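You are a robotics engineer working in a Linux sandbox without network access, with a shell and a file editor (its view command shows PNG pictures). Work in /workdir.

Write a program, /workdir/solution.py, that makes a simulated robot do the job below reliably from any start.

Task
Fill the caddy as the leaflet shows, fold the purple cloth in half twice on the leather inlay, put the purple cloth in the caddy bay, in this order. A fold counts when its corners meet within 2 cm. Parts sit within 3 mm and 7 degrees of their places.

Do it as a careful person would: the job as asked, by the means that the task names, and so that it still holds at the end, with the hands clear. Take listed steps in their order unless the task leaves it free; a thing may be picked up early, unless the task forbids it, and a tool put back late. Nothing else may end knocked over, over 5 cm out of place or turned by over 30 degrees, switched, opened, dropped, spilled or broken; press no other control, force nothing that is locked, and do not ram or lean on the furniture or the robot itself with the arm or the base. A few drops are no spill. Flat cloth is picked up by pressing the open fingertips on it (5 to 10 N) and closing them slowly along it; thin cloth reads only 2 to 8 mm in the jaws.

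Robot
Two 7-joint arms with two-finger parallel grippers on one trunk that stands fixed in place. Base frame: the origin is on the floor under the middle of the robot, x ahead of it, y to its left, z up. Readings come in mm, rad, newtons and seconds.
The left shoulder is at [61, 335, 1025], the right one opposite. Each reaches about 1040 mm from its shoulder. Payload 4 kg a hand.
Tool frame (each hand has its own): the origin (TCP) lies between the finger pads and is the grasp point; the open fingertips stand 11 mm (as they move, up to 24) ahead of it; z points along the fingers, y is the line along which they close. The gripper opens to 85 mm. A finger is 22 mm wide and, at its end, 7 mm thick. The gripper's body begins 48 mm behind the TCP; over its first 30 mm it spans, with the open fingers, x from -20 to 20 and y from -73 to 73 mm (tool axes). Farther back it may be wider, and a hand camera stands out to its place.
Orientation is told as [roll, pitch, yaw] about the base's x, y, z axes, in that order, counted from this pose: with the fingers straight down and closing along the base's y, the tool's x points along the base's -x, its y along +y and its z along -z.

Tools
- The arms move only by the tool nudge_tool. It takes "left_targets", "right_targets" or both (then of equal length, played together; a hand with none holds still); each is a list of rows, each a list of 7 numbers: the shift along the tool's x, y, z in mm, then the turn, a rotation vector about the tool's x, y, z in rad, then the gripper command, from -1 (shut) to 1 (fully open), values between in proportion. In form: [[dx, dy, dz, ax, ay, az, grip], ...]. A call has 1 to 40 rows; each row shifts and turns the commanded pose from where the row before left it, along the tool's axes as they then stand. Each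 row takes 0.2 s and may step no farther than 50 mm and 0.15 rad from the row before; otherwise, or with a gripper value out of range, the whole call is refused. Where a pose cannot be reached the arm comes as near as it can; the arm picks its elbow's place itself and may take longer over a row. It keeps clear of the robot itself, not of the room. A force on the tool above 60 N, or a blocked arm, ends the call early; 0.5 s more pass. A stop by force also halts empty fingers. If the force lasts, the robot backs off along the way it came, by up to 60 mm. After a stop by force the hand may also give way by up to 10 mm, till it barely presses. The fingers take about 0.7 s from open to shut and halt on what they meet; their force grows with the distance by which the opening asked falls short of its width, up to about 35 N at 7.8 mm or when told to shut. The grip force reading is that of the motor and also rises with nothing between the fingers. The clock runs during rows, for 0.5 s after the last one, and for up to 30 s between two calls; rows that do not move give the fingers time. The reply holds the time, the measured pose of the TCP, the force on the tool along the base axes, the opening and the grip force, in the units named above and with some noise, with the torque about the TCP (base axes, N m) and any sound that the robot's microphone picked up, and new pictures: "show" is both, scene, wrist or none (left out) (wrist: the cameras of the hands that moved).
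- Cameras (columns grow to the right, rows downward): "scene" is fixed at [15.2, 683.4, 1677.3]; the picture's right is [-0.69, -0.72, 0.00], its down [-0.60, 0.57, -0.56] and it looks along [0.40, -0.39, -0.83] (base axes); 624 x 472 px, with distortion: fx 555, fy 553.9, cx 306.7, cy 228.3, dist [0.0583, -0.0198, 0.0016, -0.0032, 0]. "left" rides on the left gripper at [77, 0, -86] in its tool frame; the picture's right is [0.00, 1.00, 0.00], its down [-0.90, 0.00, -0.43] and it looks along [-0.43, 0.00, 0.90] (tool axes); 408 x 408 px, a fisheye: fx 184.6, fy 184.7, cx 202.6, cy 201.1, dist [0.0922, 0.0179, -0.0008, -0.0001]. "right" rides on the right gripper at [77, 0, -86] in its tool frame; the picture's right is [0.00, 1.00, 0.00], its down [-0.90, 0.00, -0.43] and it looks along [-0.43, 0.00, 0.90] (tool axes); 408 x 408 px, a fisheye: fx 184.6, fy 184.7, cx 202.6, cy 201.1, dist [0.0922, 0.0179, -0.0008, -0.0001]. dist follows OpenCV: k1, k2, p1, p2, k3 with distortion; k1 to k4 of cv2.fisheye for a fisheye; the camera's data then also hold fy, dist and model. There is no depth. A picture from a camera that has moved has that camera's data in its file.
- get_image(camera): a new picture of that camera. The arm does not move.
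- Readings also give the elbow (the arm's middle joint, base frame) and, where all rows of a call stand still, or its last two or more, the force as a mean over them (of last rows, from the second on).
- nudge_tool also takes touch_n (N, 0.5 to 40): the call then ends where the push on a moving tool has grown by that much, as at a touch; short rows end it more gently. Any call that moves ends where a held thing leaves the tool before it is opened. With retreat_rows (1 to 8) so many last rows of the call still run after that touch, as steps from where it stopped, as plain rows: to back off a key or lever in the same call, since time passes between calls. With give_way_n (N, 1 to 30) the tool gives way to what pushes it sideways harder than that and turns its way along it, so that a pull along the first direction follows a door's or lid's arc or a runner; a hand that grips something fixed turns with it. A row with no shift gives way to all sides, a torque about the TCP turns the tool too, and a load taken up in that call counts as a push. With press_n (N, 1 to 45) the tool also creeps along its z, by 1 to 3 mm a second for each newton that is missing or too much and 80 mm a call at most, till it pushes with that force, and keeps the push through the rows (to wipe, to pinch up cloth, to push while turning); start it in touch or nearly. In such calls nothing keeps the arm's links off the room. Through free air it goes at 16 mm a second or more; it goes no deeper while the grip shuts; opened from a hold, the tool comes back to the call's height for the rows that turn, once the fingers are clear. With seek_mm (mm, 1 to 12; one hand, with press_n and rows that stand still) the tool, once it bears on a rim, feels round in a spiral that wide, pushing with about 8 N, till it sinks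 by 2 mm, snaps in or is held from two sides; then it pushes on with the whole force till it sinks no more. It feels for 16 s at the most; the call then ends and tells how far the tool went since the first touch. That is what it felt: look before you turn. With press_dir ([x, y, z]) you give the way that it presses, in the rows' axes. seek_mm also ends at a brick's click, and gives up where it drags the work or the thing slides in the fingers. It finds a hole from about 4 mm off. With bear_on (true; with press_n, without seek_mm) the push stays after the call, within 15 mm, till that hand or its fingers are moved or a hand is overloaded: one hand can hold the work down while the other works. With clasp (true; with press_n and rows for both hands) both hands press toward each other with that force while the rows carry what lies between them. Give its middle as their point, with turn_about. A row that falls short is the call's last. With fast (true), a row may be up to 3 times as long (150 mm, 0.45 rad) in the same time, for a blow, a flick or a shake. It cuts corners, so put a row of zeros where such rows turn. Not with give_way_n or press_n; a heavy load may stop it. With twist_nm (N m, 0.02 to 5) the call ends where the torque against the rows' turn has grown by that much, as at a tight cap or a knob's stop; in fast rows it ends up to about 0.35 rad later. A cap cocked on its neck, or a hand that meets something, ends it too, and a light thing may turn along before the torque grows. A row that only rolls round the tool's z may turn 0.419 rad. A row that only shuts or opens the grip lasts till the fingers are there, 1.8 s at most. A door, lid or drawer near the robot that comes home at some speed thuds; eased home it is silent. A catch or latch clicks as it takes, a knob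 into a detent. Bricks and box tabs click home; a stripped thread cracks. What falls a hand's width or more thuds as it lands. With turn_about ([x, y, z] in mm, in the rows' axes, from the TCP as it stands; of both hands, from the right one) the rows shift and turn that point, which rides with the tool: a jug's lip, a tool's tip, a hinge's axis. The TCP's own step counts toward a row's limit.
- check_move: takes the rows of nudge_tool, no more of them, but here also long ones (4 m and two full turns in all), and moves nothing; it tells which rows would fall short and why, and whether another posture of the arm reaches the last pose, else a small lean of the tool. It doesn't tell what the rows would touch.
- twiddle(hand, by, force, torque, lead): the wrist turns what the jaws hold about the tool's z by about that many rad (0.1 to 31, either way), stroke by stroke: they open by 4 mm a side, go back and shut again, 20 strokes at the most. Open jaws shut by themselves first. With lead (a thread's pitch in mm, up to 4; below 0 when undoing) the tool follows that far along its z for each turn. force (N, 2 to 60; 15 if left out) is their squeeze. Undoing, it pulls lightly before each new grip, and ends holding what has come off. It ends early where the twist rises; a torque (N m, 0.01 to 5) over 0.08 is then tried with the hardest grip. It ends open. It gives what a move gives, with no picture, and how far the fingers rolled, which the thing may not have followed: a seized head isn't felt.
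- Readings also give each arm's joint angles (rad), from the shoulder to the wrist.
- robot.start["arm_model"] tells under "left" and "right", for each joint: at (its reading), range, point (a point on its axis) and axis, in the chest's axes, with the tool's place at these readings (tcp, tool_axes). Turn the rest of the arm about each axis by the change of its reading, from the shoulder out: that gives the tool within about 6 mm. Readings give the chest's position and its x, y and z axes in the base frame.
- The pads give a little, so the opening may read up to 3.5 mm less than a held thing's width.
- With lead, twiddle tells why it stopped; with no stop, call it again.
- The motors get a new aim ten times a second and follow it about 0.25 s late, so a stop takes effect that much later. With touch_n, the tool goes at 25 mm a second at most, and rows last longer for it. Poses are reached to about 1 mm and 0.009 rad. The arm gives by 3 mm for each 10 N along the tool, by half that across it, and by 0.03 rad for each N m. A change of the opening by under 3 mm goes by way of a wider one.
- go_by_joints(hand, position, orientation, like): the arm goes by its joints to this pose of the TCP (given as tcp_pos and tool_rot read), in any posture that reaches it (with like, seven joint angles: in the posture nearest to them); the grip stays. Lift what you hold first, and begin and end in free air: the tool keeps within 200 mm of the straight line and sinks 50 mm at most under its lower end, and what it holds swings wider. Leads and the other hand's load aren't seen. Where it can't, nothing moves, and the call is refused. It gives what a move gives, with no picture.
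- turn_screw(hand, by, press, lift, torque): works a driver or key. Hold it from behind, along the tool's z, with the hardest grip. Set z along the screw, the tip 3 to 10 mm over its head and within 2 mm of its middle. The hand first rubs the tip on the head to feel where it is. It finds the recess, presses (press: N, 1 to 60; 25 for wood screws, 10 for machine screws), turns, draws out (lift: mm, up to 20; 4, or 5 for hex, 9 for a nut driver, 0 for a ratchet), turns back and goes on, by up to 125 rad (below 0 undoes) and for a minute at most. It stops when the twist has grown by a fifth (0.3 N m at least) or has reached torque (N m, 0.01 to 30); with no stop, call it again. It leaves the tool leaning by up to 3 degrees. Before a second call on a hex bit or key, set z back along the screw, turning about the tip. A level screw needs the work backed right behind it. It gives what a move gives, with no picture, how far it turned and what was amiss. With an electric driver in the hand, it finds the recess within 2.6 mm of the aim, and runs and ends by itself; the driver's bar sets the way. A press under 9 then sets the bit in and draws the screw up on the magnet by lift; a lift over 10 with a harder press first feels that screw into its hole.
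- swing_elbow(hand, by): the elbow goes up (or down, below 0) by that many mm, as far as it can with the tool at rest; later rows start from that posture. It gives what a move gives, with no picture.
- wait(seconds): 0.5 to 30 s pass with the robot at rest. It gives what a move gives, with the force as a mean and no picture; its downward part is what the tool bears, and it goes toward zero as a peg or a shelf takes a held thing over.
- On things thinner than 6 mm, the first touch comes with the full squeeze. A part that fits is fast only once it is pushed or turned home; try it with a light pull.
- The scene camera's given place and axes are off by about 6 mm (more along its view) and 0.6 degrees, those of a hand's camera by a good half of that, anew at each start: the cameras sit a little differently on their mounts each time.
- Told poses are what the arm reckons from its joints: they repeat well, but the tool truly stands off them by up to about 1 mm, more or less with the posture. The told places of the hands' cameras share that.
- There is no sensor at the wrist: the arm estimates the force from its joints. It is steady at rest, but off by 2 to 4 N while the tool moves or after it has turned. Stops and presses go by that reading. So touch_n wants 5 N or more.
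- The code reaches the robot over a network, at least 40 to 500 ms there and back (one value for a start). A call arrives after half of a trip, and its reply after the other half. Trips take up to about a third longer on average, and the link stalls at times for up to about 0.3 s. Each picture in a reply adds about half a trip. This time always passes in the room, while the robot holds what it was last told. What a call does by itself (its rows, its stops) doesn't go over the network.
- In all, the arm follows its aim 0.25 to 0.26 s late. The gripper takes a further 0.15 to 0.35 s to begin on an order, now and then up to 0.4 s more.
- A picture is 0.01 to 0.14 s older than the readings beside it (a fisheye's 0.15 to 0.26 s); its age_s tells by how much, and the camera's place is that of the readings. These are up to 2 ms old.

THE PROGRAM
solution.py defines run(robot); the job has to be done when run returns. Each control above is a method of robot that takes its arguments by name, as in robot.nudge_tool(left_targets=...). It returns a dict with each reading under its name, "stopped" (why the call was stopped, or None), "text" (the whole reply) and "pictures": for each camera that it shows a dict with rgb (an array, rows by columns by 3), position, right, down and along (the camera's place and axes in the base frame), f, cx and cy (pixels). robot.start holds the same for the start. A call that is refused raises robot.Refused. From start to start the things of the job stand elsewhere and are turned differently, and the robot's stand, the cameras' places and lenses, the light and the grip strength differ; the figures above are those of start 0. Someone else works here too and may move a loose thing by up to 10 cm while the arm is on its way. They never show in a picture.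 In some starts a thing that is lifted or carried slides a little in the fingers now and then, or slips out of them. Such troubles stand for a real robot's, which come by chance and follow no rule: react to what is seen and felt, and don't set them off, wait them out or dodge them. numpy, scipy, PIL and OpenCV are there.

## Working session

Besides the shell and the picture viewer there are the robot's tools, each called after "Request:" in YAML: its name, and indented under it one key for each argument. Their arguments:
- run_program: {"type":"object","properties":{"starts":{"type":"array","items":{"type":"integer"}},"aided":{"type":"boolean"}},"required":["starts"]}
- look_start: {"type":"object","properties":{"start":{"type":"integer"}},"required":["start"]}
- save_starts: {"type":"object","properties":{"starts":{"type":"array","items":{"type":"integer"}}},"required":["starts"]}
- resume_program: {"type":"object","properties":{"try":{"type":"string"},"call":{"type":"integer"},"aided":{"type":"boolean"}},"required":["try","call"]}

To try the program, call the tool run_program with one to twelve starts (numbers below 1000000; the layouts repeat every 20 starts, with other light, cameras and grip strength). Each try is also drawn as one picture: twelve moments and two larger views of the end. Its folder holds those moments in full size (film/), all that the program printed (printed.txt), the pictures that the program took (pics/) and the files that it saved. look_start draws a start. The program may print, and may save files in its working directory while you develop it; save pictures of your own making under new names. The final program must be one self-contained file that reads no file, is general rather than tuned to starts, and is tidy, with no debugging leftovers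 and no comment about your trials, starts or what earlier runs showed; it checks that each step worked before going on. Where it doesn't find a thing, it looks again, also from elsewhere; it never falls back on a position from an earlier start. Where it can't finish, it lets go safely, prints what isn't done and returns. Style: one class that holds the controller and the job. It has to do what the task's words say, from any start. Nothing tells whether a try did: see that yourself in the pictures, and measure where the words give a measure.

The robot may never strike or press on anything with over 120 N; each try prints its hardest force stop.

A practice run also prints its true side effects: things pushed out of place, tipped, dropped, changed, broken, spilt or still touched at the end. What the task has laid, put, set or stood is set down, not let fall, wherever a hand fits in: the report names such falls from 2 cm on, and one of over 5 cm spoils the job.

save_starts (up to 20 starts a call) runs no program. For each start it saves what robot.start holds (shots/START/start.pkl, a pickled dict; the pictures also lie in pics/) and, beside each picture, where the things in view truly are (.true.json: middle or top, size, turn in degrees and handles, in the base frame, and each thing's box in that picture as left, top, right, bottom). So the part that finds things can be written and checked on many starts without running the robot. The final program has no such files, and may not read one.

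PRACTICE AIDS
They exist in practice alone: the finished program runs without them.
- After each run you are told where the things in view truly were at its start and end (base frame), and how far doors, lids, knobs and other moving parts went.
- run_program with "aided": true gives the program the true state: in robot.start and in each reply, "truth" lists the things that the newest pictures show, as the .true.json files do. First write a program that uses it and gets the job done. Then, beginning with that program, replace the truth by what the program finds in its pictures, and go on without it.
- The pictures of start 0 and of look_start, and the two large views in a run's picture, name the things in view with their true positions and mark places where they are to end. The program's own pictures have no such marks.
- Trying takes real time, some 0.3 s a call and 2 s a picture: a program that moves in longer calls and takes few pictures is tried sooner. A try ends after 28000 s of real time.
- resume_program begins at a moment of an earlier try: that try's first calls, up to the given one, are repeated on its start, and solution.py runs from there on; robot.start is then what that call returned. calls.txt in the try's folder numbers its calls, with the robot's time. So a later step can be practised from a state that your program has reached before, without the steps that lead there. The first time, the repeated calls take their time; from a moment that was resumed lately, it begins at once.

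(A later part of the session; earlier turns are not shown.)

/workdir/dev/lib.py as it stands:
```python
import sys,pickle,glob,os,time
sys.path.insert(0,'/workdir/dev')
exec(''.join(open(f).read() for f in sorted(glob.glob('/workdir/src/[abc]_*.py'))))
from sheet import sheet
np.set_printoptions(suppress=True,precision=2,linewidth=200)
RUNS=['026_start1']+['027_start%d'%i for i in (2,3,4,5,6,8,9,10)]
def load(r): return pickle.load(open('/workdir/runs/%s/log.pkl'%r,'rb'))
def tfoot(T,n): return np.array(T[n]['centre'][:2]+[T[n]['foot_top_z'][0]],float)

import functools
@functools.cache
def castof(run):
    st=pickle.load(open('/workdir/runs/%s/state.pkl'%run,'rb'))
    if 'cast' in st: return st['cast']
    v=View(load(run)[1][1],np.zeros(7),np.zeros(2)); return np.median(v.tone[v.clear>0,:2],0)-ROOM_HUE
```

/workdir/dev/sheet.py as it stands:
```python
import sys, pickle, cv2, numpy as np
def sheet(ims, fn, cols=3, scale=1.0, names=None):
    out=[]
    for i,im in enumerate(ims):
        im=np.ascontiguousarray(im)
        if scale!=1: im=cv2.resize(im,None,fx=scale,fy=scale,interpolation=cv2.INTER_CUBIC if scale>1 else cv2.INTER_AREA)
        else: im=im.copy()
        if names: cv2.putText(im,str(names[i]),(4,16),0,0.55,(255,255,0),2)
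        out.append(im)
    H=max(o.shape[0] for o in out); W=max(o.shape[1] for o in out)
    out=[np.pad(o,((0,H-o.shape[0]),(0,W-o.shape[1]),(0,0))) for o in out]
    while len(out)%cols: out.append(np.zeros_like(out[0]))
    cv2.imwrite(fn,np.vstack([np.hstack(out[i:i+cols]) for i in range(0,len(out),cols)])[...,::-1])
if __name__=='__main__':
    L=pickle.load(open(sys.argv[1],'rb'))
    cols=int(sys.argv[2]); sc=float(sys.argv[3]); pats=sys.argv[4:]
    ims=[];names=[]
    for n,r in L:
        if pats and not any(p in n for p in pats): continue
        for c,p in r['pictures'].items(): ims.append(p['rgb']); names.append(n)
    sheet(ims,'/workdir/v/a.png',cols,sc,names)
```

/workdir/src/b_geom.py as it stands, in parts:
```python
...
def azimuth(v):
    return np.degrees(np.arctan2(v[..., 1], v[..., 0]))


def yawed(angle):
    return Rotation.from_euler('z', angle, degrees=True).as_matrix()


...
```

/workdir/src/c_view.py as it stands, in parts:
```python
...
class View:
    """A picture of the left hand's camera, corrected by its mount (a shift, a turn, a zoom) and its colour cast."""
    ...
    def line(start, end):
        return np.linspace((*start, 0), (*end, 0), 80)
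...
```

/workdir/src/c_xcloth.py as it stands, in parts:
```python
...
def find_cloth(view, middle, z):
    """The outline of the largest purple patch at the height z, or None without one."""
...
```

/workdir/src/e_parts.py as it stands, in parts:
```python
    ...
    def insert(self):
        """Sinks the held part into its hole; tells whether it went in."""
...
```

Request:
resume_program:
  try: "040_start153"
  call: 184
  aided: true

```text
start 153: the program ran to its end; ended at 477 s after 41 calls; force stops 0; side effects: care cloth is still touched; picture: runs/043_start153/film.png
truly, at the start (base frame, mm): silver dip jar middle [680.0, -125.0, 769.0], turned -64.0 degrees; polish bottle middle [631.0, 55.0, 781.0], turned 125.0 degrees; rinse bottle middle [483.0, -107.0, 781.0], turned -26.0 degrees; rouge stick middle [540.0, 14.0, 770.0], turned -177.0 degrees; swab tube middle [478.0, -269.0, 772.0], turned -116.0 degrees; wax stick middle [524.0, -43.0, 770.0], turned -87.0 degrees; dusting brush middle [588.0, -163.0, 780.0], turned 57.0 degrees; purple cloth middle [572.0, 129.0, 740.0], its own corners [[444.0, 259.0, 741.0], [439.0, 10.0, 741.0], [692.0, 3.0, 741.0], [696.0, 252.0, 742.0]], 100% lying open; leather inlay top [570.0, 130.0, 740.0], turned -90.0 degrees; caddy bay top [508.0, 420.0, 745.0], turned -90.0 degrees; caddy middle [565.0, 420.0, 754.0], turned -90.0 degrees; grey goods tray middle [565.0, -145.0, 745.0], turned -90.0 degrees; silver care set leaflet middle [897.0, 182.0, 873.0], turned -75.0 degrees
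truly, at the end (base frame, mm): silver dip jar middle [689.0, 481.0, 770.0], turned -29.0 degrees; polish bottle middle [692.0, 417.0, 785.0], turned 68.0 degrees; rinse bottle middle [691.0, 358.0, 782.0], turned -37.0 degrees; rouge stick middle [630.0, 486.0, 774.0], turned 127.0 degrees; swab tube middle [631.0, 439.0, 777.0], turned -141.0 degrees; wax stick middle [631.0, 393.0, 775.0], turned -56.0 degrees; dusting brush middle [630.0, 350.0, 781.0], turned 26.0 degrees; purple cloth middle [484.0, 290.0, 829.0], its own corners [[436.0, 312.0, 770.0], [426.0, 288.0, 768.0], [421.0, 303.0, 766.0], [442.0, 300.0, 768.0]], 9% lying open; leather inlay top [570.0, 130.0, 740.0], turned -90.0 degrees; caddy bay top [508.0, 420.0, 745.0], turned -90.0 degrees; caddy middle [565.0, 420.0, 754.0], turned -90.0 degrees; silver care set leaflet middle [897.0, 182.0, 873.0], turned -75.0 degrees
```

```bash
cd /workdir; R=$(ls -d runs/* | tail -1); cat $R/notes.txt | cut -c1-200; cat > dev/hs.py <<'P'
import sys,pickle; sys.path.insert(0,'/workdir/dev'); from sheet import sheet
L=pickle.load(open(sys.argv[1]+'/log.pkl','rb'))
ims=[p['rgb'][110:270,124:284] for n,r in L if len(r['pictures'])==2 for p in r['pictures'].values()]
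sheet(ims,'/workdir/v/a.png',6,1.4)
P
python dev/hs.py $R
```

```text
  plan [524.2 160.8 744.  -97.1   0. ] [(48.6, 1.0, 10.0), (-48.6, 1.0, 10.0)]
  rub 193 {'left': 0, 'right': 0} w [11.2, 3.6] tips [array([572.8, 152.1, 743.2]), array([479.3, 168.8, 742.7])] q [array([ 0.1, -0.1,  1.1, -0.1]), array([ 0.4, -0.3,  0.9,  2.2])]
   pinch w 11.2 3.6 along [-108 -106  106  108] across [-1  5 -6 -7] spread 216 F 1
   hang -0.5 w 10.4 3.6 along [-14  -6  -2  -1] across [ 3 10  3 -1] spread 13 F 1
             laid 15 w 10.4 3.2 along [-109 -110 -109  -99] across [ 2 12  8 -3] spread 18 F 1
   hang 1.0 w 10.4 3.2 along [-11  -7  -3   2] across [ 5 14  8  2] spread 15 F 3
             laid 15 w 10.0 3.2 along [-108 -109 -108 -103] across [ 2 13  5 -3] spread 17 F 1
   hang 2.5 w 8.1 3.2 along [-21 -16   2   5] across [  4  10 -10  -3] spread 28 F 3
             laid 15 w 3.2 3.2 along [-110 -111 -111 -100] across [  6  12  -7 -11] spread 26 F 1
   hang 2.5 w 2.9 2.9 along [-20 -16  -8   3] across [ 5 11 -8 -8] spread 27 F 1
             laid 40 w 3.2 2.9 along [-111 -112 -111 -101] across [  6  12  -7 -10] spread 25 F -0
   hang 2.5 w 2.9 2.9 along [-18 -13  -8   2] across [ 7 13 -6 -4] spread 24 F 1
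             laid 7 w 3.2 2.9 along [-112 -111 -112 -100] across [  7  13  -8 -11] spread 27 F 1
   hang 4.0 w 2.9 2.9 along [-19 -14 -12   2] across [ 8 13 -7 -1] spread 22 F 2
             laid 15 w 3.2 2.9 along [-111 -112 -112 -100] across [  8  14  -8 -10] spread 27 F 2
end 225 477.3 elbow 163.0 225
```

View /workdir/v/a.png

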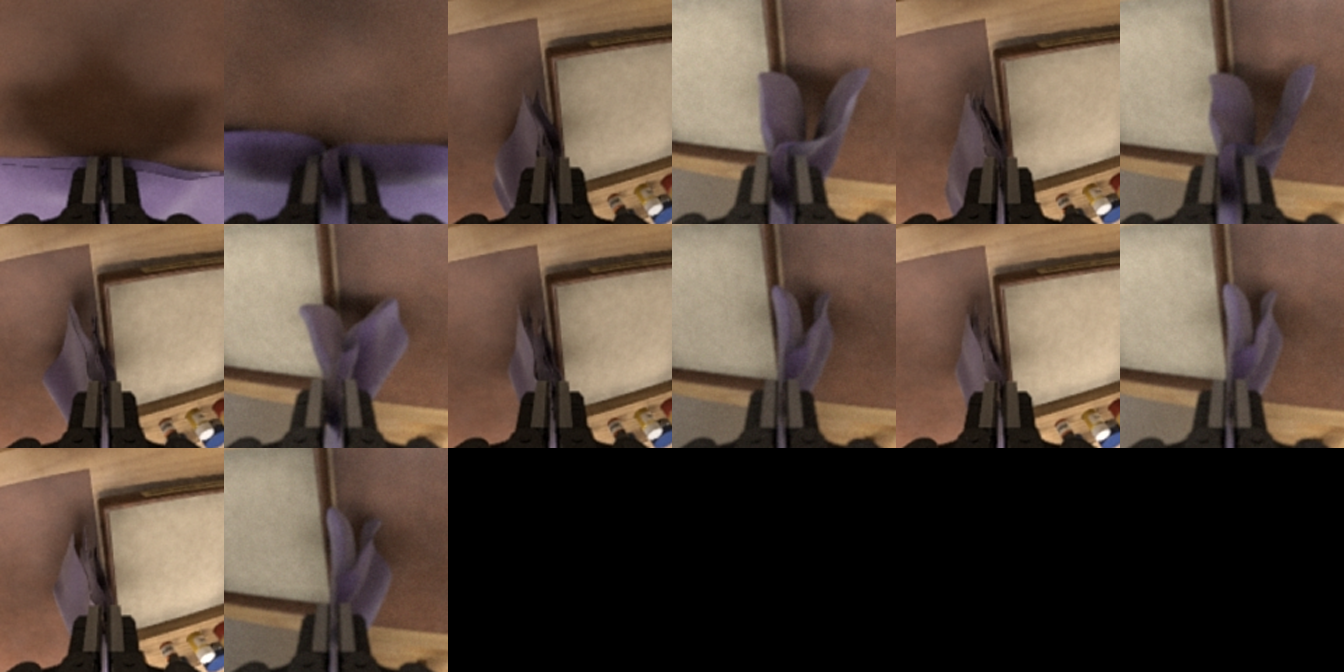

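```bash
cd /workdir/dev; cat > t26.py <<'P'
from lib import *
import matplotlib
P
python -c "import matplotlib" 2>&1; cat > t26.py <<'P'
from lib import *
img=np.full((900,1500,3),255,np.uint8)
cols=[(255,0,0),(0,150,0),(0,0,255),(200,0,200),(0,0,0)]
for k,run in enumerate(['040_start152','040_start153','040_start155','040_start159','035_start147']):
    L=load(run); st=pickle.load(open('/workdir/runs/%s/state.pkl'%run,'rb'))
    vs=[(n,r) for n,r in L if 'look_at_cloth' in n]
    done=set()
    for n,r in vs:
        if r['left_tcp_pos'][2]>950: continue
        C=np.array(r['T']['purple cloth']['own_corners']); v=View(r,st['mount'],st['cast'])
        o=find_cloth(v,C.mean(0),742)
        kind=0 if o.area>50000 else 1 if o.area>25000 else 2
        if kind in done or kind==2: continue
        done.add(kind)
        m=(C[0]+C[1])/2 if kind==0 else C.mean(0); ax=yawed(azimuth(C[0]-C[1]+(C[3]-C[2])*kind)-90)
        B=(o.border-m)@ax; P=np.c_[B[:,0]*3+(40 if kind==0 else 950),450-B[:,1]*3].astype(np.int32)
        cv2.polylines(img,[P],True,cols[k],1)
        for c in (C-m)@ax: cv2.circle(img,(int(c[0]*3+(40 if kind==0 else 950)),int(450-c[1]*3)),3,cols[k],-1)
        print(run,kind,((o.corners-m)@ax)[:,:2].round(0).tolist())
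for y in (75,450,825): cv2.line(img,(0,y),(1500,y),(180,180,180),1)
for x in (40,415,790,950,1325): cv2.line(img,(x,0),(x,900),(180,180,180),1)
cv2.imwrite('/workdir/v/a.png',img)
P
python t26.py
```

```text
Traceback (most recent call last):
  File "<string>", line 1, in <module>
    import matplotlib
ModuleNotFoundError: No module named 'matplotlib'
040_start152 0 [[249.0, -125.0], [250.0, 119.0], [3.0, 122.0], [3.0, -121.0]]
040_start152 1 [[121.0, -131.0], [122.0, 122.0], [-2.0, 124.0], [0.0, -122.0]]
040_start153 0 [[252.0, -125.0], [250.0, 121.0], [1.0, 123.0], [3.0, -124.0]]
040_start153 1 [[123.0, -133.0], [121.0, 125.0], [-4.0, 125.0], [0.0, -124.0]]
040_start155 0 [[250.0, -126.0], [251.0, 120.0], [3.0, 123.0], [2.0, -122.0]]
040_start155 1 [[121.0, -132.0], [121.0, 125.0], [-4.0, 124.0], [0.0, -123.0]]
040_start159 0 [[3.0, -121.0], [241.0, -126.0], [250.0, 118.0], [3.0, 122.0]]
040_start159 1 [[-6.0, -120.0], [114.0, -136.0], [119.0, 117.0], [-2.0, 126.0]]
035_start147 0 [[3.0, -124.0], [249.0, -125.0], [250.0, 118.0], [4.0, 121.0]]
035_start147 1 [[119.0, -133.0], [122.0, 120.0], [-2.0, 124.0], [0.0, -122.0]]
```

View /workdir/v/a.png

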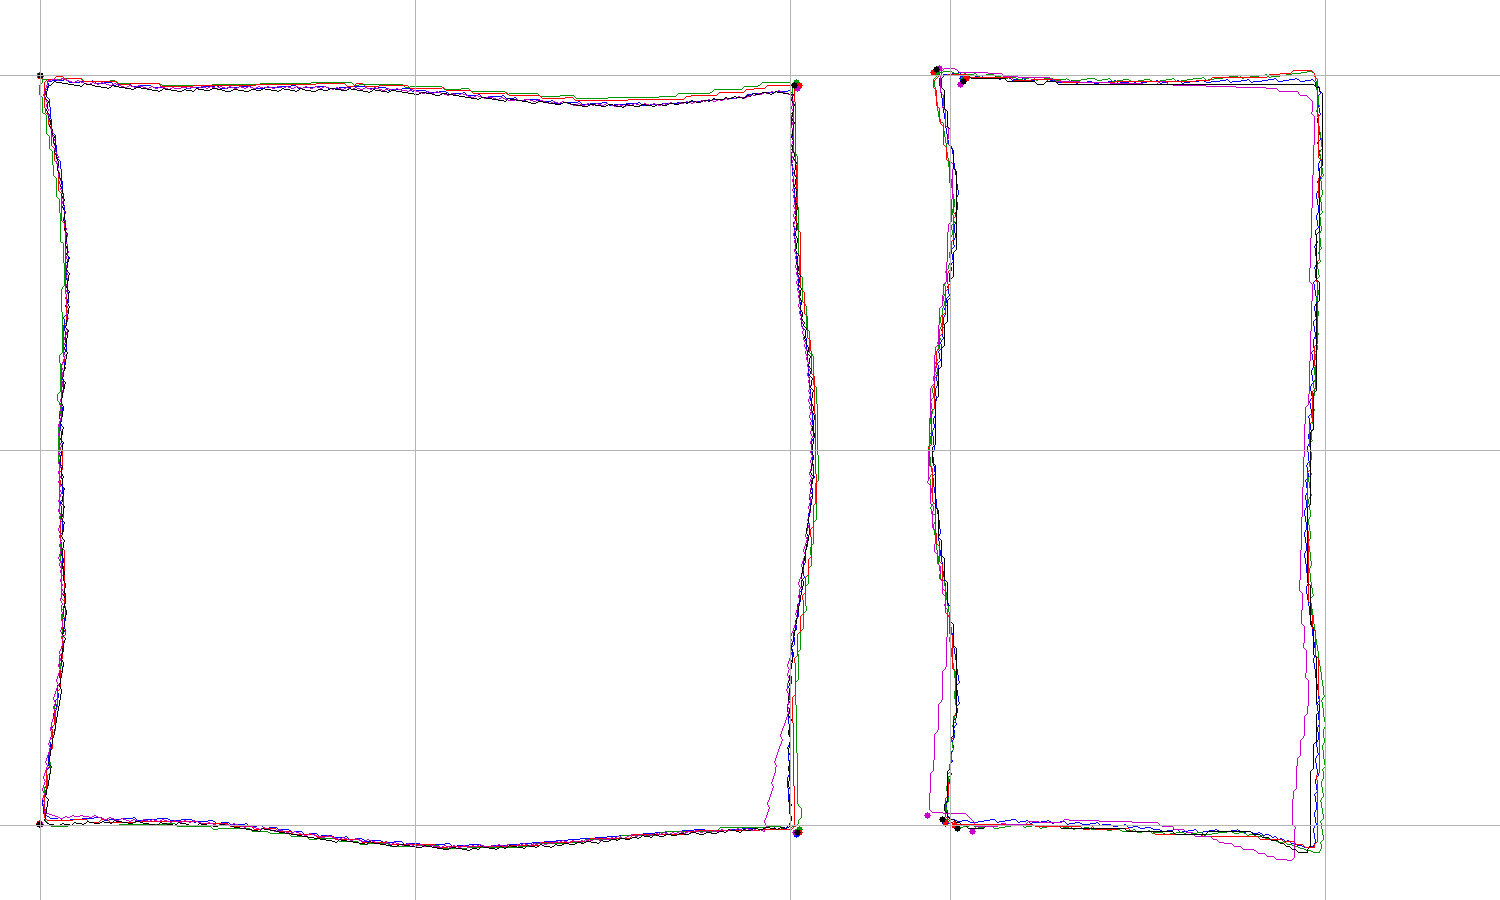

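```bash
cd /workdir; cat mk.sh; wc -l src/*; cat src/a_head.py src/c_xcloth.py src/f_cloth.py
```

```text
#!/bin/bash
# mk.sh [devmain [run call]]
cd /workdir; if [ -n "$1" ]; then cat src/[a-z]_*.py dev/wrap.py dev/$1.py > solution.py; else cat src/[a-z]_*.py > solution.py; fi
if [ -n "$2" ]; then python - $2 $3 >> solution.py <<'P'
import sys,pickle,base64,os
r,n='runs/'+sys.argv[1],int(sys.argv[2])
b=pickle.load(open(r+'/snap.pkl','rb'))[n] if os.path.exists(r+'/snap.pkl') else open(r+'/state.pkl','rb').read()
print('\nSTATE=%r; N0=%d'%(base64.b64encode(b),n))
P
fi
python -c "import ast;ast.parse(open('solution.py').read())"; python -m pyflakes solution.py 2>/dev/null | head
   88 src/a_head.py
  111 src/b_geom.py
  225 src/c_view.py
  111 src/c_wparts.py
   49 src/c_xcloth.py
  145 src/d_ctl.py
  283 src/e_parts.py
  213 src/f_cloth.py
 1225 total
"""Fills the silver care caddy, folds the cloth twice and puts it in the caddy's bay.

Lengths are in mm and angles in degrees. A pose is [x, y, z, heading, tilt, roll]: the TCP, the way
that the hand camera stands out, how far the camera is raised, and the roll about the heading.
"""
from collections import namedtuple
from functools import cached_property
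from itertools import product
from types import SimpleNamespace

import cv2
import numpy as np
from scipy.optimize import least_squares, minimize
from scipy.spatial.transform import Rotation

HANDS = ('left', 'right')
UP = np.array([0.0, 0.0, 1.0])
CORNERS = np.array([(-1.0, -1, 0), (1, -1, 0), (1, 1, 0), (-1, 1, 0)])

# Robot
UPPER_ARM, FOREARM, HAND_LENGTH, FULL_OPENING = 421.0, 314.0, 309.5, 85.0
EASY_JOINTS = [-0.3, 0.5, -0.6, 1.6, 0.3, 1.15, -0.5]
HOME = {'left': np.array([430.0, 330, 1060, 0, 10, 0]), 'right': np.array([400.0, -520, 1060, 0, 10, 0])}
FINGERS_DOWN = np.diag([1.0, -1.0, -1.0])
CAMERA_PLACE = np.array([77.0, 0.0, -87.0])
CAMERA_TURN = Rotation.from_euler('xyz', [-25.47, 0, 90], degrees=True).as_matrix()

# Things of the job
TABLE_Z, CLEAR_Z = 740.0, 870.0  # with its TCP at CLEAR_Z a hand passes over every part
WORK_MIDDLE, WORK_HALF = np.array([520.0, 150.0, TABLE_Z]), np.array([340.0, 560.0])
INLAY_SIDE, CLOTH_SIDE = 370.0, 250.0
SIDE_ROOM = 480.0  # the left wrist goes no farther than this to the left of the inlay's middle
LEAFLET_WIDTH, LEAFLET_HEIGHT, LEAFLET_LEAN = 420.0, 265.0, 135.0
CADDY_SIZE, CADDY_HEIGHT, HOLE_DEPTH = np.array([312.0, 194.0]), 27.5, 23.0
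BAY_MIDDLE, BAY_SIZE = np.array([-56.5, 0.0]), np.array([182.0, 187.0])

# Each colour ranges from a pale tone to a deep one: redness, blueness and lightness, as in View.tone_of.
# Glossy black takes its hue from what it mirrors.
COLOURS = {
    'white': ((0.0, 0.0, 0.5), (0.1, -0.12, -0.3)), 'black': ((0.05, -0.08, -0.7), (0.1, -0.16, -1.7)),
    'green': ((-0.17, -0.32, -0.4), (-0.45, -0.58, -1.3)), 'blue': ((-0.12, 0.24, -0.4), (-0.3, 0.48, -1.2)),
    'ochre': ((0.25, -0.58, -0.35), (0.3, -1.15, -0.95)), 'yellow': ((0.1, -0.44, 0.25), (0.24, -0.68, -0.55)),
    'brown': ((0.24, -0.3, -0.3), (0.3, -0.45, -1.3)), 'orange': ((0.45, -0.38, -0.4), (0.68, -0.95, -1.0)),
    'red': ((0.56, -0.14, -0.7), (1.05, -0.45, -1.35)), 'glossy': ((0.2, -0.1, -1.25), (0.2, -0.1, -1.7)),
    'brass': ((0.42, -0.4, -0.4), (0.25, -0.9, -0.6))}
TONE_SPREADS = np.array([(0.2, 0.3, 0.2) if name == 'glossy' else (0.08, 0.1, 0.25) for name in COLOURS], np.float32)
ROOM_HUE = np.array([0.2, -0.25])  # redness and blueness of the whole workplace, without a colour cast
CLOTH_GLOW = (0.05, 0.38, 0.0)  # what the cloth adds to the tone of a side that is lit from it

# A part is a stack of cylinders (from, to, radius, colour); its hole is (x, y, radius) on the caddy.
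# The parts are listed as the leaflet has them: first the three large ones, then the four small ones.
Part = namedtuple('Part', 'name width height grip_at hole bands')
PARTS = (
    Part('silver dip jar', 48, 50, 46, (123.8, 59.5, 24.2), ((0, 37, 23.7, 'white'), (37, 48.5, 23.7, 'blue'))),
    Part('rinse bottle', 32, 74, 52, (125.8, -61.5, 16.3),
         ((0, 58, 15.7, 'green'), (58, 60, 13.7, 'green'), (60, 74, 8.75, 'black'))),
    Part('polish bottle', 38, 80, 58, (125.8, -3.0, 19.3),
         ((0, 64, 18.5, 'blue'), (64, 66.5, 14.8, 'blue'), (66.5, 79, 11.75, 'white'))),
    Part('rouge stick', 27, 58, 50, (66.1, 65.4, 13.85), ((0, 41, 13, 'red'), (41, 57, 13.1, 'yellow'))),
    Part('wax stick', 19, 60, 50, (66.1, -26.8, 9.9), ((0, 46, 9.2, 'orange'), (46, 59, 9.1, 'black'))),
    Part('swab tube', 23, 64, 52, (66.1, 17.8, 11.85), ((0, 51, 11.1, 'ochre'), (51, 63, 11.1, 'white'))),
    Part('dusting brush', 19, 72, 60, (66.1, -68.5, 7.8),
         ((0, 38, 6.75, 'glossy'), (38, 51, 7.6, 'brass'), (51, 58, 7.6, 'brown'), (58, 69.5, 8.6, 'brown'))),
)
LABEL_DEPTH = 22.0  # a label may cover so much of the upper end of a part's body

# In a fold both hands pinch the cloth on its middle line, lift it until it hangs double and lay it down along
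# a path of (ahead, up, roll). The roll lets the layers leave the fingers with little bend, so that they end level.
# start: where both arms lay it easily, and which way; the left hand is on the left of that way.
# cameras: 1 for outward. open_sides, insets and openings: at the left and the right hand's pinch.
# shift: of the pinches along the way. size: of the folded cloth, along the way and across it.
Fold = namedtuple('Fold', 'start cameras open_sides insets openings shift size path')
FOLDS = (
    Fold((340, 200, 0), -1, (1, 1), (9, 9), (44, 44), -2.5, (CLOTH_SIDE / 2, CLOTH_SIDE),
         ((0, 125, 0), (0, 122, 0), (10, 115, 0), (60, 92, 0), (100, 65, 0), (135, 32, 0), (160, 12, 0), (170, 5, 0))),
    Fold((445, 290, -95), 1, (0, 1), (24, 11), (60, 52), 0, (CLOTH_SIDE / 2, CLOTH_SIDE / 2),
         ((0, 135, 15), (0, 122, 15), (20, 108, 20), (70, 90, 35), (115, 63, 50), (145, 32, 50), (170, 13, 50),
          (185, 5, 50))),
)
Grip = namedtuple('Grip', 'across camera lean')  # a hand's place on the middle line, and how it stands there
Sighting = namedtuple('Sighting', 'foot axis score contrast')
Outline = namedtuple('Outline', 'corners border area')  # the cloth from above; its corners go anticlockwise
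# How the left hand holds a part when that is upright: its tilt, and its TCP from the part's foot.
Hold = namedtuple('Hold', 'part tilt ahead up')


class Trouble(Exception):
    """A step did not work out."""


# ---------------------------------------------------------------- the cloth

def find_cloth(view, middle, z):
    """The outline of the largest purple patch at the height z, or None without one."""
    grid = level_grid(np.r_[middle[:2], z], 320, 1.0)
    purple = (np.nan_to_num(seen_at([view], 'purple', grid)) > 0.5).astype(np.uint8)
    patches, _ = cv2.findContours(cv2.morphologyEx(purple, cv2.MORPH_OPEN, np.ones((3, 3))),
                                  cv2.RETR_EXTERNAL, cv2.CHAIN_APPROX_NONE)
    patch = max(patches, key=cv2.contourArea, default=None)
    if patch is None or cv2.contourArea(patch) < 2500:
        return None
    border = grid[patch[:, 0, 1], patch[:, 0, 0]]
    yaw = cv2.minAreaRect(border[:, :2].astype(np.float32))[2]
    outward = border @ yawed(yaw) @ CORNERS.T
    weights = np.exp((outward - outward.max(0)) / 1.5)
    return Outline((weights / weights.sum(0)).T @ border, border, cv2.contourArea(patch))


def cloth_axis(cloth, near):
    """The direction of the cloth's sides that is nearest to an azimuth."""
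    sides = cloth.corners - np.roll(cloth.corners, 1, 0)
    direction = azimuth((norm(sides)[:, None] ** 2 * toward(4 * azimuth(sides))).sum(0)) / 4
    return near + wrap(direction - near, 90)


def cloth_size(cloth, direction):
    """Its extent along a direction and across it."""
    return np.ptp(cloth.border @ yawed(direction), axis=0)[:2]


def pinch_points(cloth, fold):
    """Each hand's point on the line that halves the cloth's open sides at a right angle."""
    corners = cloth.corners[(cloth.corners @ toward(cloth_axis(cloth, fold.start[2]) + 90)).argsort()[::-1]]
    sides = np.array([pair[(pair @ toward(fold.start[2])).argsort()] for pair in (corners[:2], corners[2:])])
    back, front = np.average(sides, 0, fold.open_sides)
    axes = yawed(azimuth(front - back))
    middle = (front + back) / 2 + fold.shift * axes[:, 0]
    border = (cloth.border - middle) @ axes
    across = border[abs(border[:, 0]) < 22, 1]
    return {hand: middle + (across[side * across > side * across.mean()].mean() - side * inset) * axes[:, 1]
            for hand, side, inset in zip(HANDS, (1, -1), fold.insets)}


def has_moved(cloth, view):
    """Whether the picture shows purple outside the outline."""
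    outside = cloth.border + 12 * unit(cloth.border - cloth.corners.mean(0))
    return np.mean(seen_at([view], 'purple', outside) > 0.5) > 0.1

    # ------------------------------------------------------------ folding the cloth

    def look_at_cloth(self, middle, z):
        """Measures the cloth from straight above, with the right hand out of the way."""
        for _ in range(4):
            height = 900 if middle is not None else 1000
            middle = self.inlay[:3] if middle is None else middle
            self.cloth = find_cloth(self.look(camera_over(middle, height, [0, 0, 0])), middle, z)
            if self.cloth and height == 900 and norm((self.cloth.corners.mean(0) - middle)[:2]) < 25:
                return self.cloth
            middle = self.cloth and self.cloth.corners.mean(0)
        raise Trouble('the cloth is not in sight')

    def grip_poses(self, hand, grip, spots, opening=0.0):
        """A hand's poses while the middle of the pinched line is at the spots [x, y, z, way, roll]."""
        spots = np.atleast_2d(spots)
        points = spots[:, :3] + grip.across * toward(spots[:, 3] + 90)
        outward = grip.camera * np.sign(grip.across)
        headings = spots[:, 3] + 90 * outward
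        headings += self.facing(hand, points[0], headings[0]) - headings[0]
        return tips_at(points, np.c_[headings, 0 * headings - grip.lean * grip.camera, spots[:, 4] * outward], opening)

    def grip_paths(self, grips, spots):
        return {hand: self.grip_poses(hand, grip, spots) for hand, grip in grips.items()}

    def lay_spots(self, fold, half, change=(0, 0, 0)):
        """The spots of a fold's path, as near to its start as they can be with all of the cloth on the inlay."""
        path = np.array(fold.path, float)
        start = np.insert(np.add(fold.start, change), 2, TABLE_Z + 1).astype(float)
        covered = placed(start, [(ahead, side * (half + 20), 0) for ahead in (0, path[-1, 0] + 20) for side in (-1, 1)])
        covered = (covered - self.inlay[:3]) @ yawed(self.inlay[3])
        over = np.clip(covered, 5 - INLAY_SIDE / 2, INLAY_SIDE / 2 - 5) - covered
        start[:2] += (yawed(self.inlay[3]) @ (over.max(0) + over.min(0)))[:2]
        return np.c_[placed(start, path[:, [0, 0, 1]] * [1, 0, 1]), np.full(len(path), start[3]), path[:, 2]]

    def lift_spots(self, pick, lay):
        """The spots from the pinch straight up and over to the start of the path."""
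        return np.vstack([pick + [0, 0, 12, 0, 0], np.linspace(np.r_[pick[:2], lay[0, 2], pick[3:]], lay[0], 4)])

    def pinched_line(self, fold, points):
        """The spot halfway between the hands' points, and how far from it they are."""
        line = (points['left'] - points['right'])[:2]
        way = fold.start[2] + wrap(azimuth(line) - 90 - fold.start[2])
        return np.r_[(points['left'] + points['right'])[:2] / 2, TABLE_Z + 4, way, 0], norm(line) / 2

    def plan_pinch(self, fold):
        """The spot where the cloth is pinched, and each hand's grip, leaning outward no more than its reach asks."""
        pick, half = self.pinched_line(fold, pinch_points(self.cloth, fold))
        spots, grips = self.lift_spots(pick, self.lay_spots(fold, half)), {}
        for hand, side in zip(HANDS, (1, -1)):
            for lean in range(10, 36, 5):
                grips[hand] = Grip(side * half, fold.cameras, lean)
                if norm(wrist_of(self.grip_poses(hand, grips[hand], spots)) - self.shoulder[hand]).max() < 690:
                    break
        return pick, grips

    def plan_lay(self, fold, pick, grips):
        """A path for the fold that both arms can follow from where they are."""
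        obstacles = self.obstacles(None)
        for change in sorted(product((0, -30, 30, 60), (0, -30, 30, -60), (0, -8, 8, -16)), key=lambda c: norm(np.multiply(c, [1, 1, 3]))):
            lay = self.lay_spots(fold, abs(grips['left'].across), change)
            paths = self.grip_paths(grips, np.vstack([pick, self.lift_spots(pick, lay)[1:], lay[1:]]))
            if min(hand_clearance(path, 24, obstacles).min() for path in paths.values()) > 5 and self.in_reach(paths):
                return lay
        raise Trouble('the arms cannot lay the cloth down together')

    def rub(self, openings, force):
        """Presses the fingertips on the cloth and slides them slowly to these openings."""
        for _ in range(3):
            count = max(1, int(min(abs(self.opening[hand] - last) for hand, last in openings.items()) / 3.7))
            shares = np.r_[np.zeros(5), np.linspace(0, 1, count + 1)]
            paths = {hand: [np.r_[self.aim[hand], self.opening[hand] * (1 - share) + last * share] for share in shares]
                     for hand, last in openings.items()}
            if self.move(paths, rest=3, press_n=force):
                return
            self.opening.update({hand: self.width(hand) for hand in openings})

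    def leave(self, goals, step=20):
        """Takes open hands off the cloth, also where a call ends early because the cloth has left the fingers."""
        return any(self.move({hand: [goal] for hand, goal in goals.items()}, step=step) for _ in range(3))

    def lift_hands(self, hands, by):
        self.leave({hand: raised(self.aim[hand], by) for hand in hands})

    def withdraw(self):
        """Takes both hands up and apart, and the right one out of the way."""
        apart = 60 * unit((self.aim['left'] - self.aim['right'])[:3] * [1, 1, 0])
        self.move({hand: [np.r_[self.aim[hand][:2] + side * apart[:2], CLEAR_Z + 30, self.aim[hand][3:5], 0]]
                   for hand, side in zip(HANDS, (1, -1))})
        pose = self.aim['right']
        self.go('right', np.r_[min(pose[0], 400), self.inlay[1] - 330, pose[2] + 40, pose[3:]])
        self.ease_arm('right', HOME['right'])

    def hover(self, fold, pick, grips):
        """Brings the hands, one after the other, to a little above their pinches."""
        for (hand, grip), opening in zip(grips.items(), fold.openings):
            above = self.grip_poses(hand, grip._replace(across=grip.across + 30 * np.sign(grip.across)), pick)[0]
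            if hand == 'right':
                self.travel(hand, np.r_[min(above[0], 400), self.inlay[1] - 330, CLEAR_Z + 70, above[3:]])
            self.travel(hand, np.r_[above[:2], CLEAR_Z, above[3:], opening])
        if not self.move(self.grip_paths(grips, pick + [0, 0, 45, 0, 0])):
            raise Trouble('the hands do not get to the cloth')

    def has_cloth(self, hands, most=8.0):
        return all(0.7 < self.width(hand) < most for hand in hands)

    def pinch(self, fold, pick, grips):
        """Pinches the cloth with both hands; tells whether it sits flat in both."""
        openings = dict(zip(HANDS, fold.openings))
        goals = {hand: self.grip_poses(hand, grips[hand], pick, openings[hand])[0] for hand in HANDS}
        self.move({hand: [goal] for hand, goal in goals.items()}, step=15, rest=1)
        self.settle(goals)
        self.rub(dict.fromkeys(HANDS, 0), 9)
        if self.has_cloth(HANDS):
            return True
        self.rub({hand: opening + 10 for hand, opening in openings.items()}, 4)
        self.lift_hands(HANDS, 50)
        return False

    def lay(self, fold, grips, lay):
        """Lifts the pinched cloth, lays it down double and lets go."""
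        tips = {hand: self.pose(hand)[:3] + tip_length(0) * tool_axes(self.pose(hand))[:, 2] for hand in HANDS}
        pick, half = self.pinched_line(fold, tips)
        grips = {hand: grip._replace(across=np.sign(grip.across) * (half - 0.5)) for hand, grip in grips.items()}
        for spots, rest in ((self.lift_spots(pick, lay), 2), (lay[1:], 0)):
            if not self.move(self.grip_paths(grips, spots), step=15, rest=rest) or not self.has_cloth(HANDS):
                raise Trouble('the cloth was not laid down')
        self.set_jaws(HANDS, 24)
        slant = np.sin(np.radians(lay[-1, 4])) * toward(lay[-1, 3])
        for ahead, up in ((32, 25), (52, 70)):
            spot = lay[-1] + [*(ahead * slant + up * UP), 0, -up * lay[-1, 4] / 250]
            self.leave({hand: poses[0] for hand, poses in self.grip_paths(grips, spot).items()}, step=12)

    def check_size(self, size, way):
        if abs(cloth_size(self.cloth, cloth_axis(self.cloth, way)) - size).max() > 30:
            raise Trouble('the cloth does not lie folded in half')

    def fold_cloth(self, fold):
        for _ in range(5):
            self.look_at_cloth(self.cloth and self.cloth.corners.mean(0), TABLE_Z + 3)
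            pick, grips = self.plan_pinch(fold)
            self.hover(fold, pick, grips)
            lay = self.plan_lay(fold, pick, grips)
            if not has_moved(self.cloth, self.look()) and self.pinch(fold, pick, grips):
                break
            self.withdraw()
        else:
            raise Trouble('the fingers do not get hold of the cloth')
        self.lay(fold, grips, lay)
        self.withdraw()
        self.look_at_cloth(lay[-1, :3] - 48 * toward(lay[-1, 3]), TABLE_Z + 5)
        self.check_size(fold.size, lay[-1, 3])

    # ------------------------------------------------------------ the cloth into the bay

    def lies_in_bay(self):
        return (abs(((self.cloth.border - self.caddy[:3]) @ yawed(self.caddy[3]))[:, :2] - BAY_MIDDLE) < BAY_SIZE / 2).all()

    def carry_cloth(self):
        """Pinches the folded cloth in its middle, across its last fold, and sets it down in the bay."""
        heading = cloth_axis(self.cloth, FOLDS[-1].start[2] + 90)
        goal = tips_at(np.r_[self.cloth.corners.mean(0)[:2], TABLE_Z + 8], [heading, 0, 0], 80)
        self.travel('left', np.r_[raised(goal, 60), 80])
        if has_moved(self.cloth, self.look()):
            return
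        self.go('left', goal, step=15, rest=1)
        self.rub({'left': 0}, 9)
        if self.has_cloth(['left'], 20):
            self.lift_hands(['left'], 130)
            bay = placed(self.caddy, [*BAY_MIDDLE, -HOLE_DEPTH])
            goal = tips_at(bay + 11 * UP, [heading + wrap(self.caddy[3] - heading, 90), 0, 0])
            self.go('left', np.r_[goal[:2], self.aim['left'][2], goal[3:]], step=20, rest=2)
            self.go('left', goal, step=12)
        self.rub({'left': 80}, 5)
        self.lift_hands(['left'], 100)

    def stow_cloth(self):
        for _ in range(4):
            self.find_holes(self.look(camera_over(placed(self.caddy, [20, 0, 0]), CLEAR_Z + 30, [0, 15, 0])))
            self.carry_cloth()
            self.look_at_cloth(self.aim['left'][:3], TABLE_Z + 10)
            if self.lies_in_bay():
                return self.check_size(FOLDS[-1].size, 0)
        raise Trouble('the cloth is not in the bay')

    # ------------------------------------------------------------ the whole job

    def let_go(self):
        """Sets down what the hands still hold and takes them up."""
        holding = [hand for hand in HANDS if self.opening[hand] == 0 and self.width(hand) > 0.7]
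        if holding:
            self.move({hand: [raised(self.aim[hand], TABLE_Z + 25 - self.aim[hand][2])] for hand in holding},
                      step=10, touch_n=6)
            self.set_jaws(holding, min(FULL_OPENING, 25 + max(map(self.width, holding))))
        self.move({hand: [raised(self.aim[hand], max(0, CLEAR_Z + 30 - self.aim[hand][2]))] for hand in HANDS}, step=25)

    def work(self):
        steps = [('find the inlay and the caddy', self.survey), ('fill the caddy', self.fill_caddy),
                 ('fold the cloth once', lambda: self.fold_cloth(FOLDS[0])),
                 ('fold it again', lambda: self.fold_cloth(FOLDS[1])), ('put it in the bay', self.stow_cloth)]
        try:
            while steps:
                steps[0][1]()
                del steps[0]
            print('The caddy is filled and the folded cloth lies in its bay.')
        except (Trouble, self.robot.Refused) as trouble:
            print(f"Stopped: {trouble}. Not done: {'; '.join(name for name, _ in steps)}.")
        self.let_go()


def run(robot):
    CaddyJob(robot).work()
```

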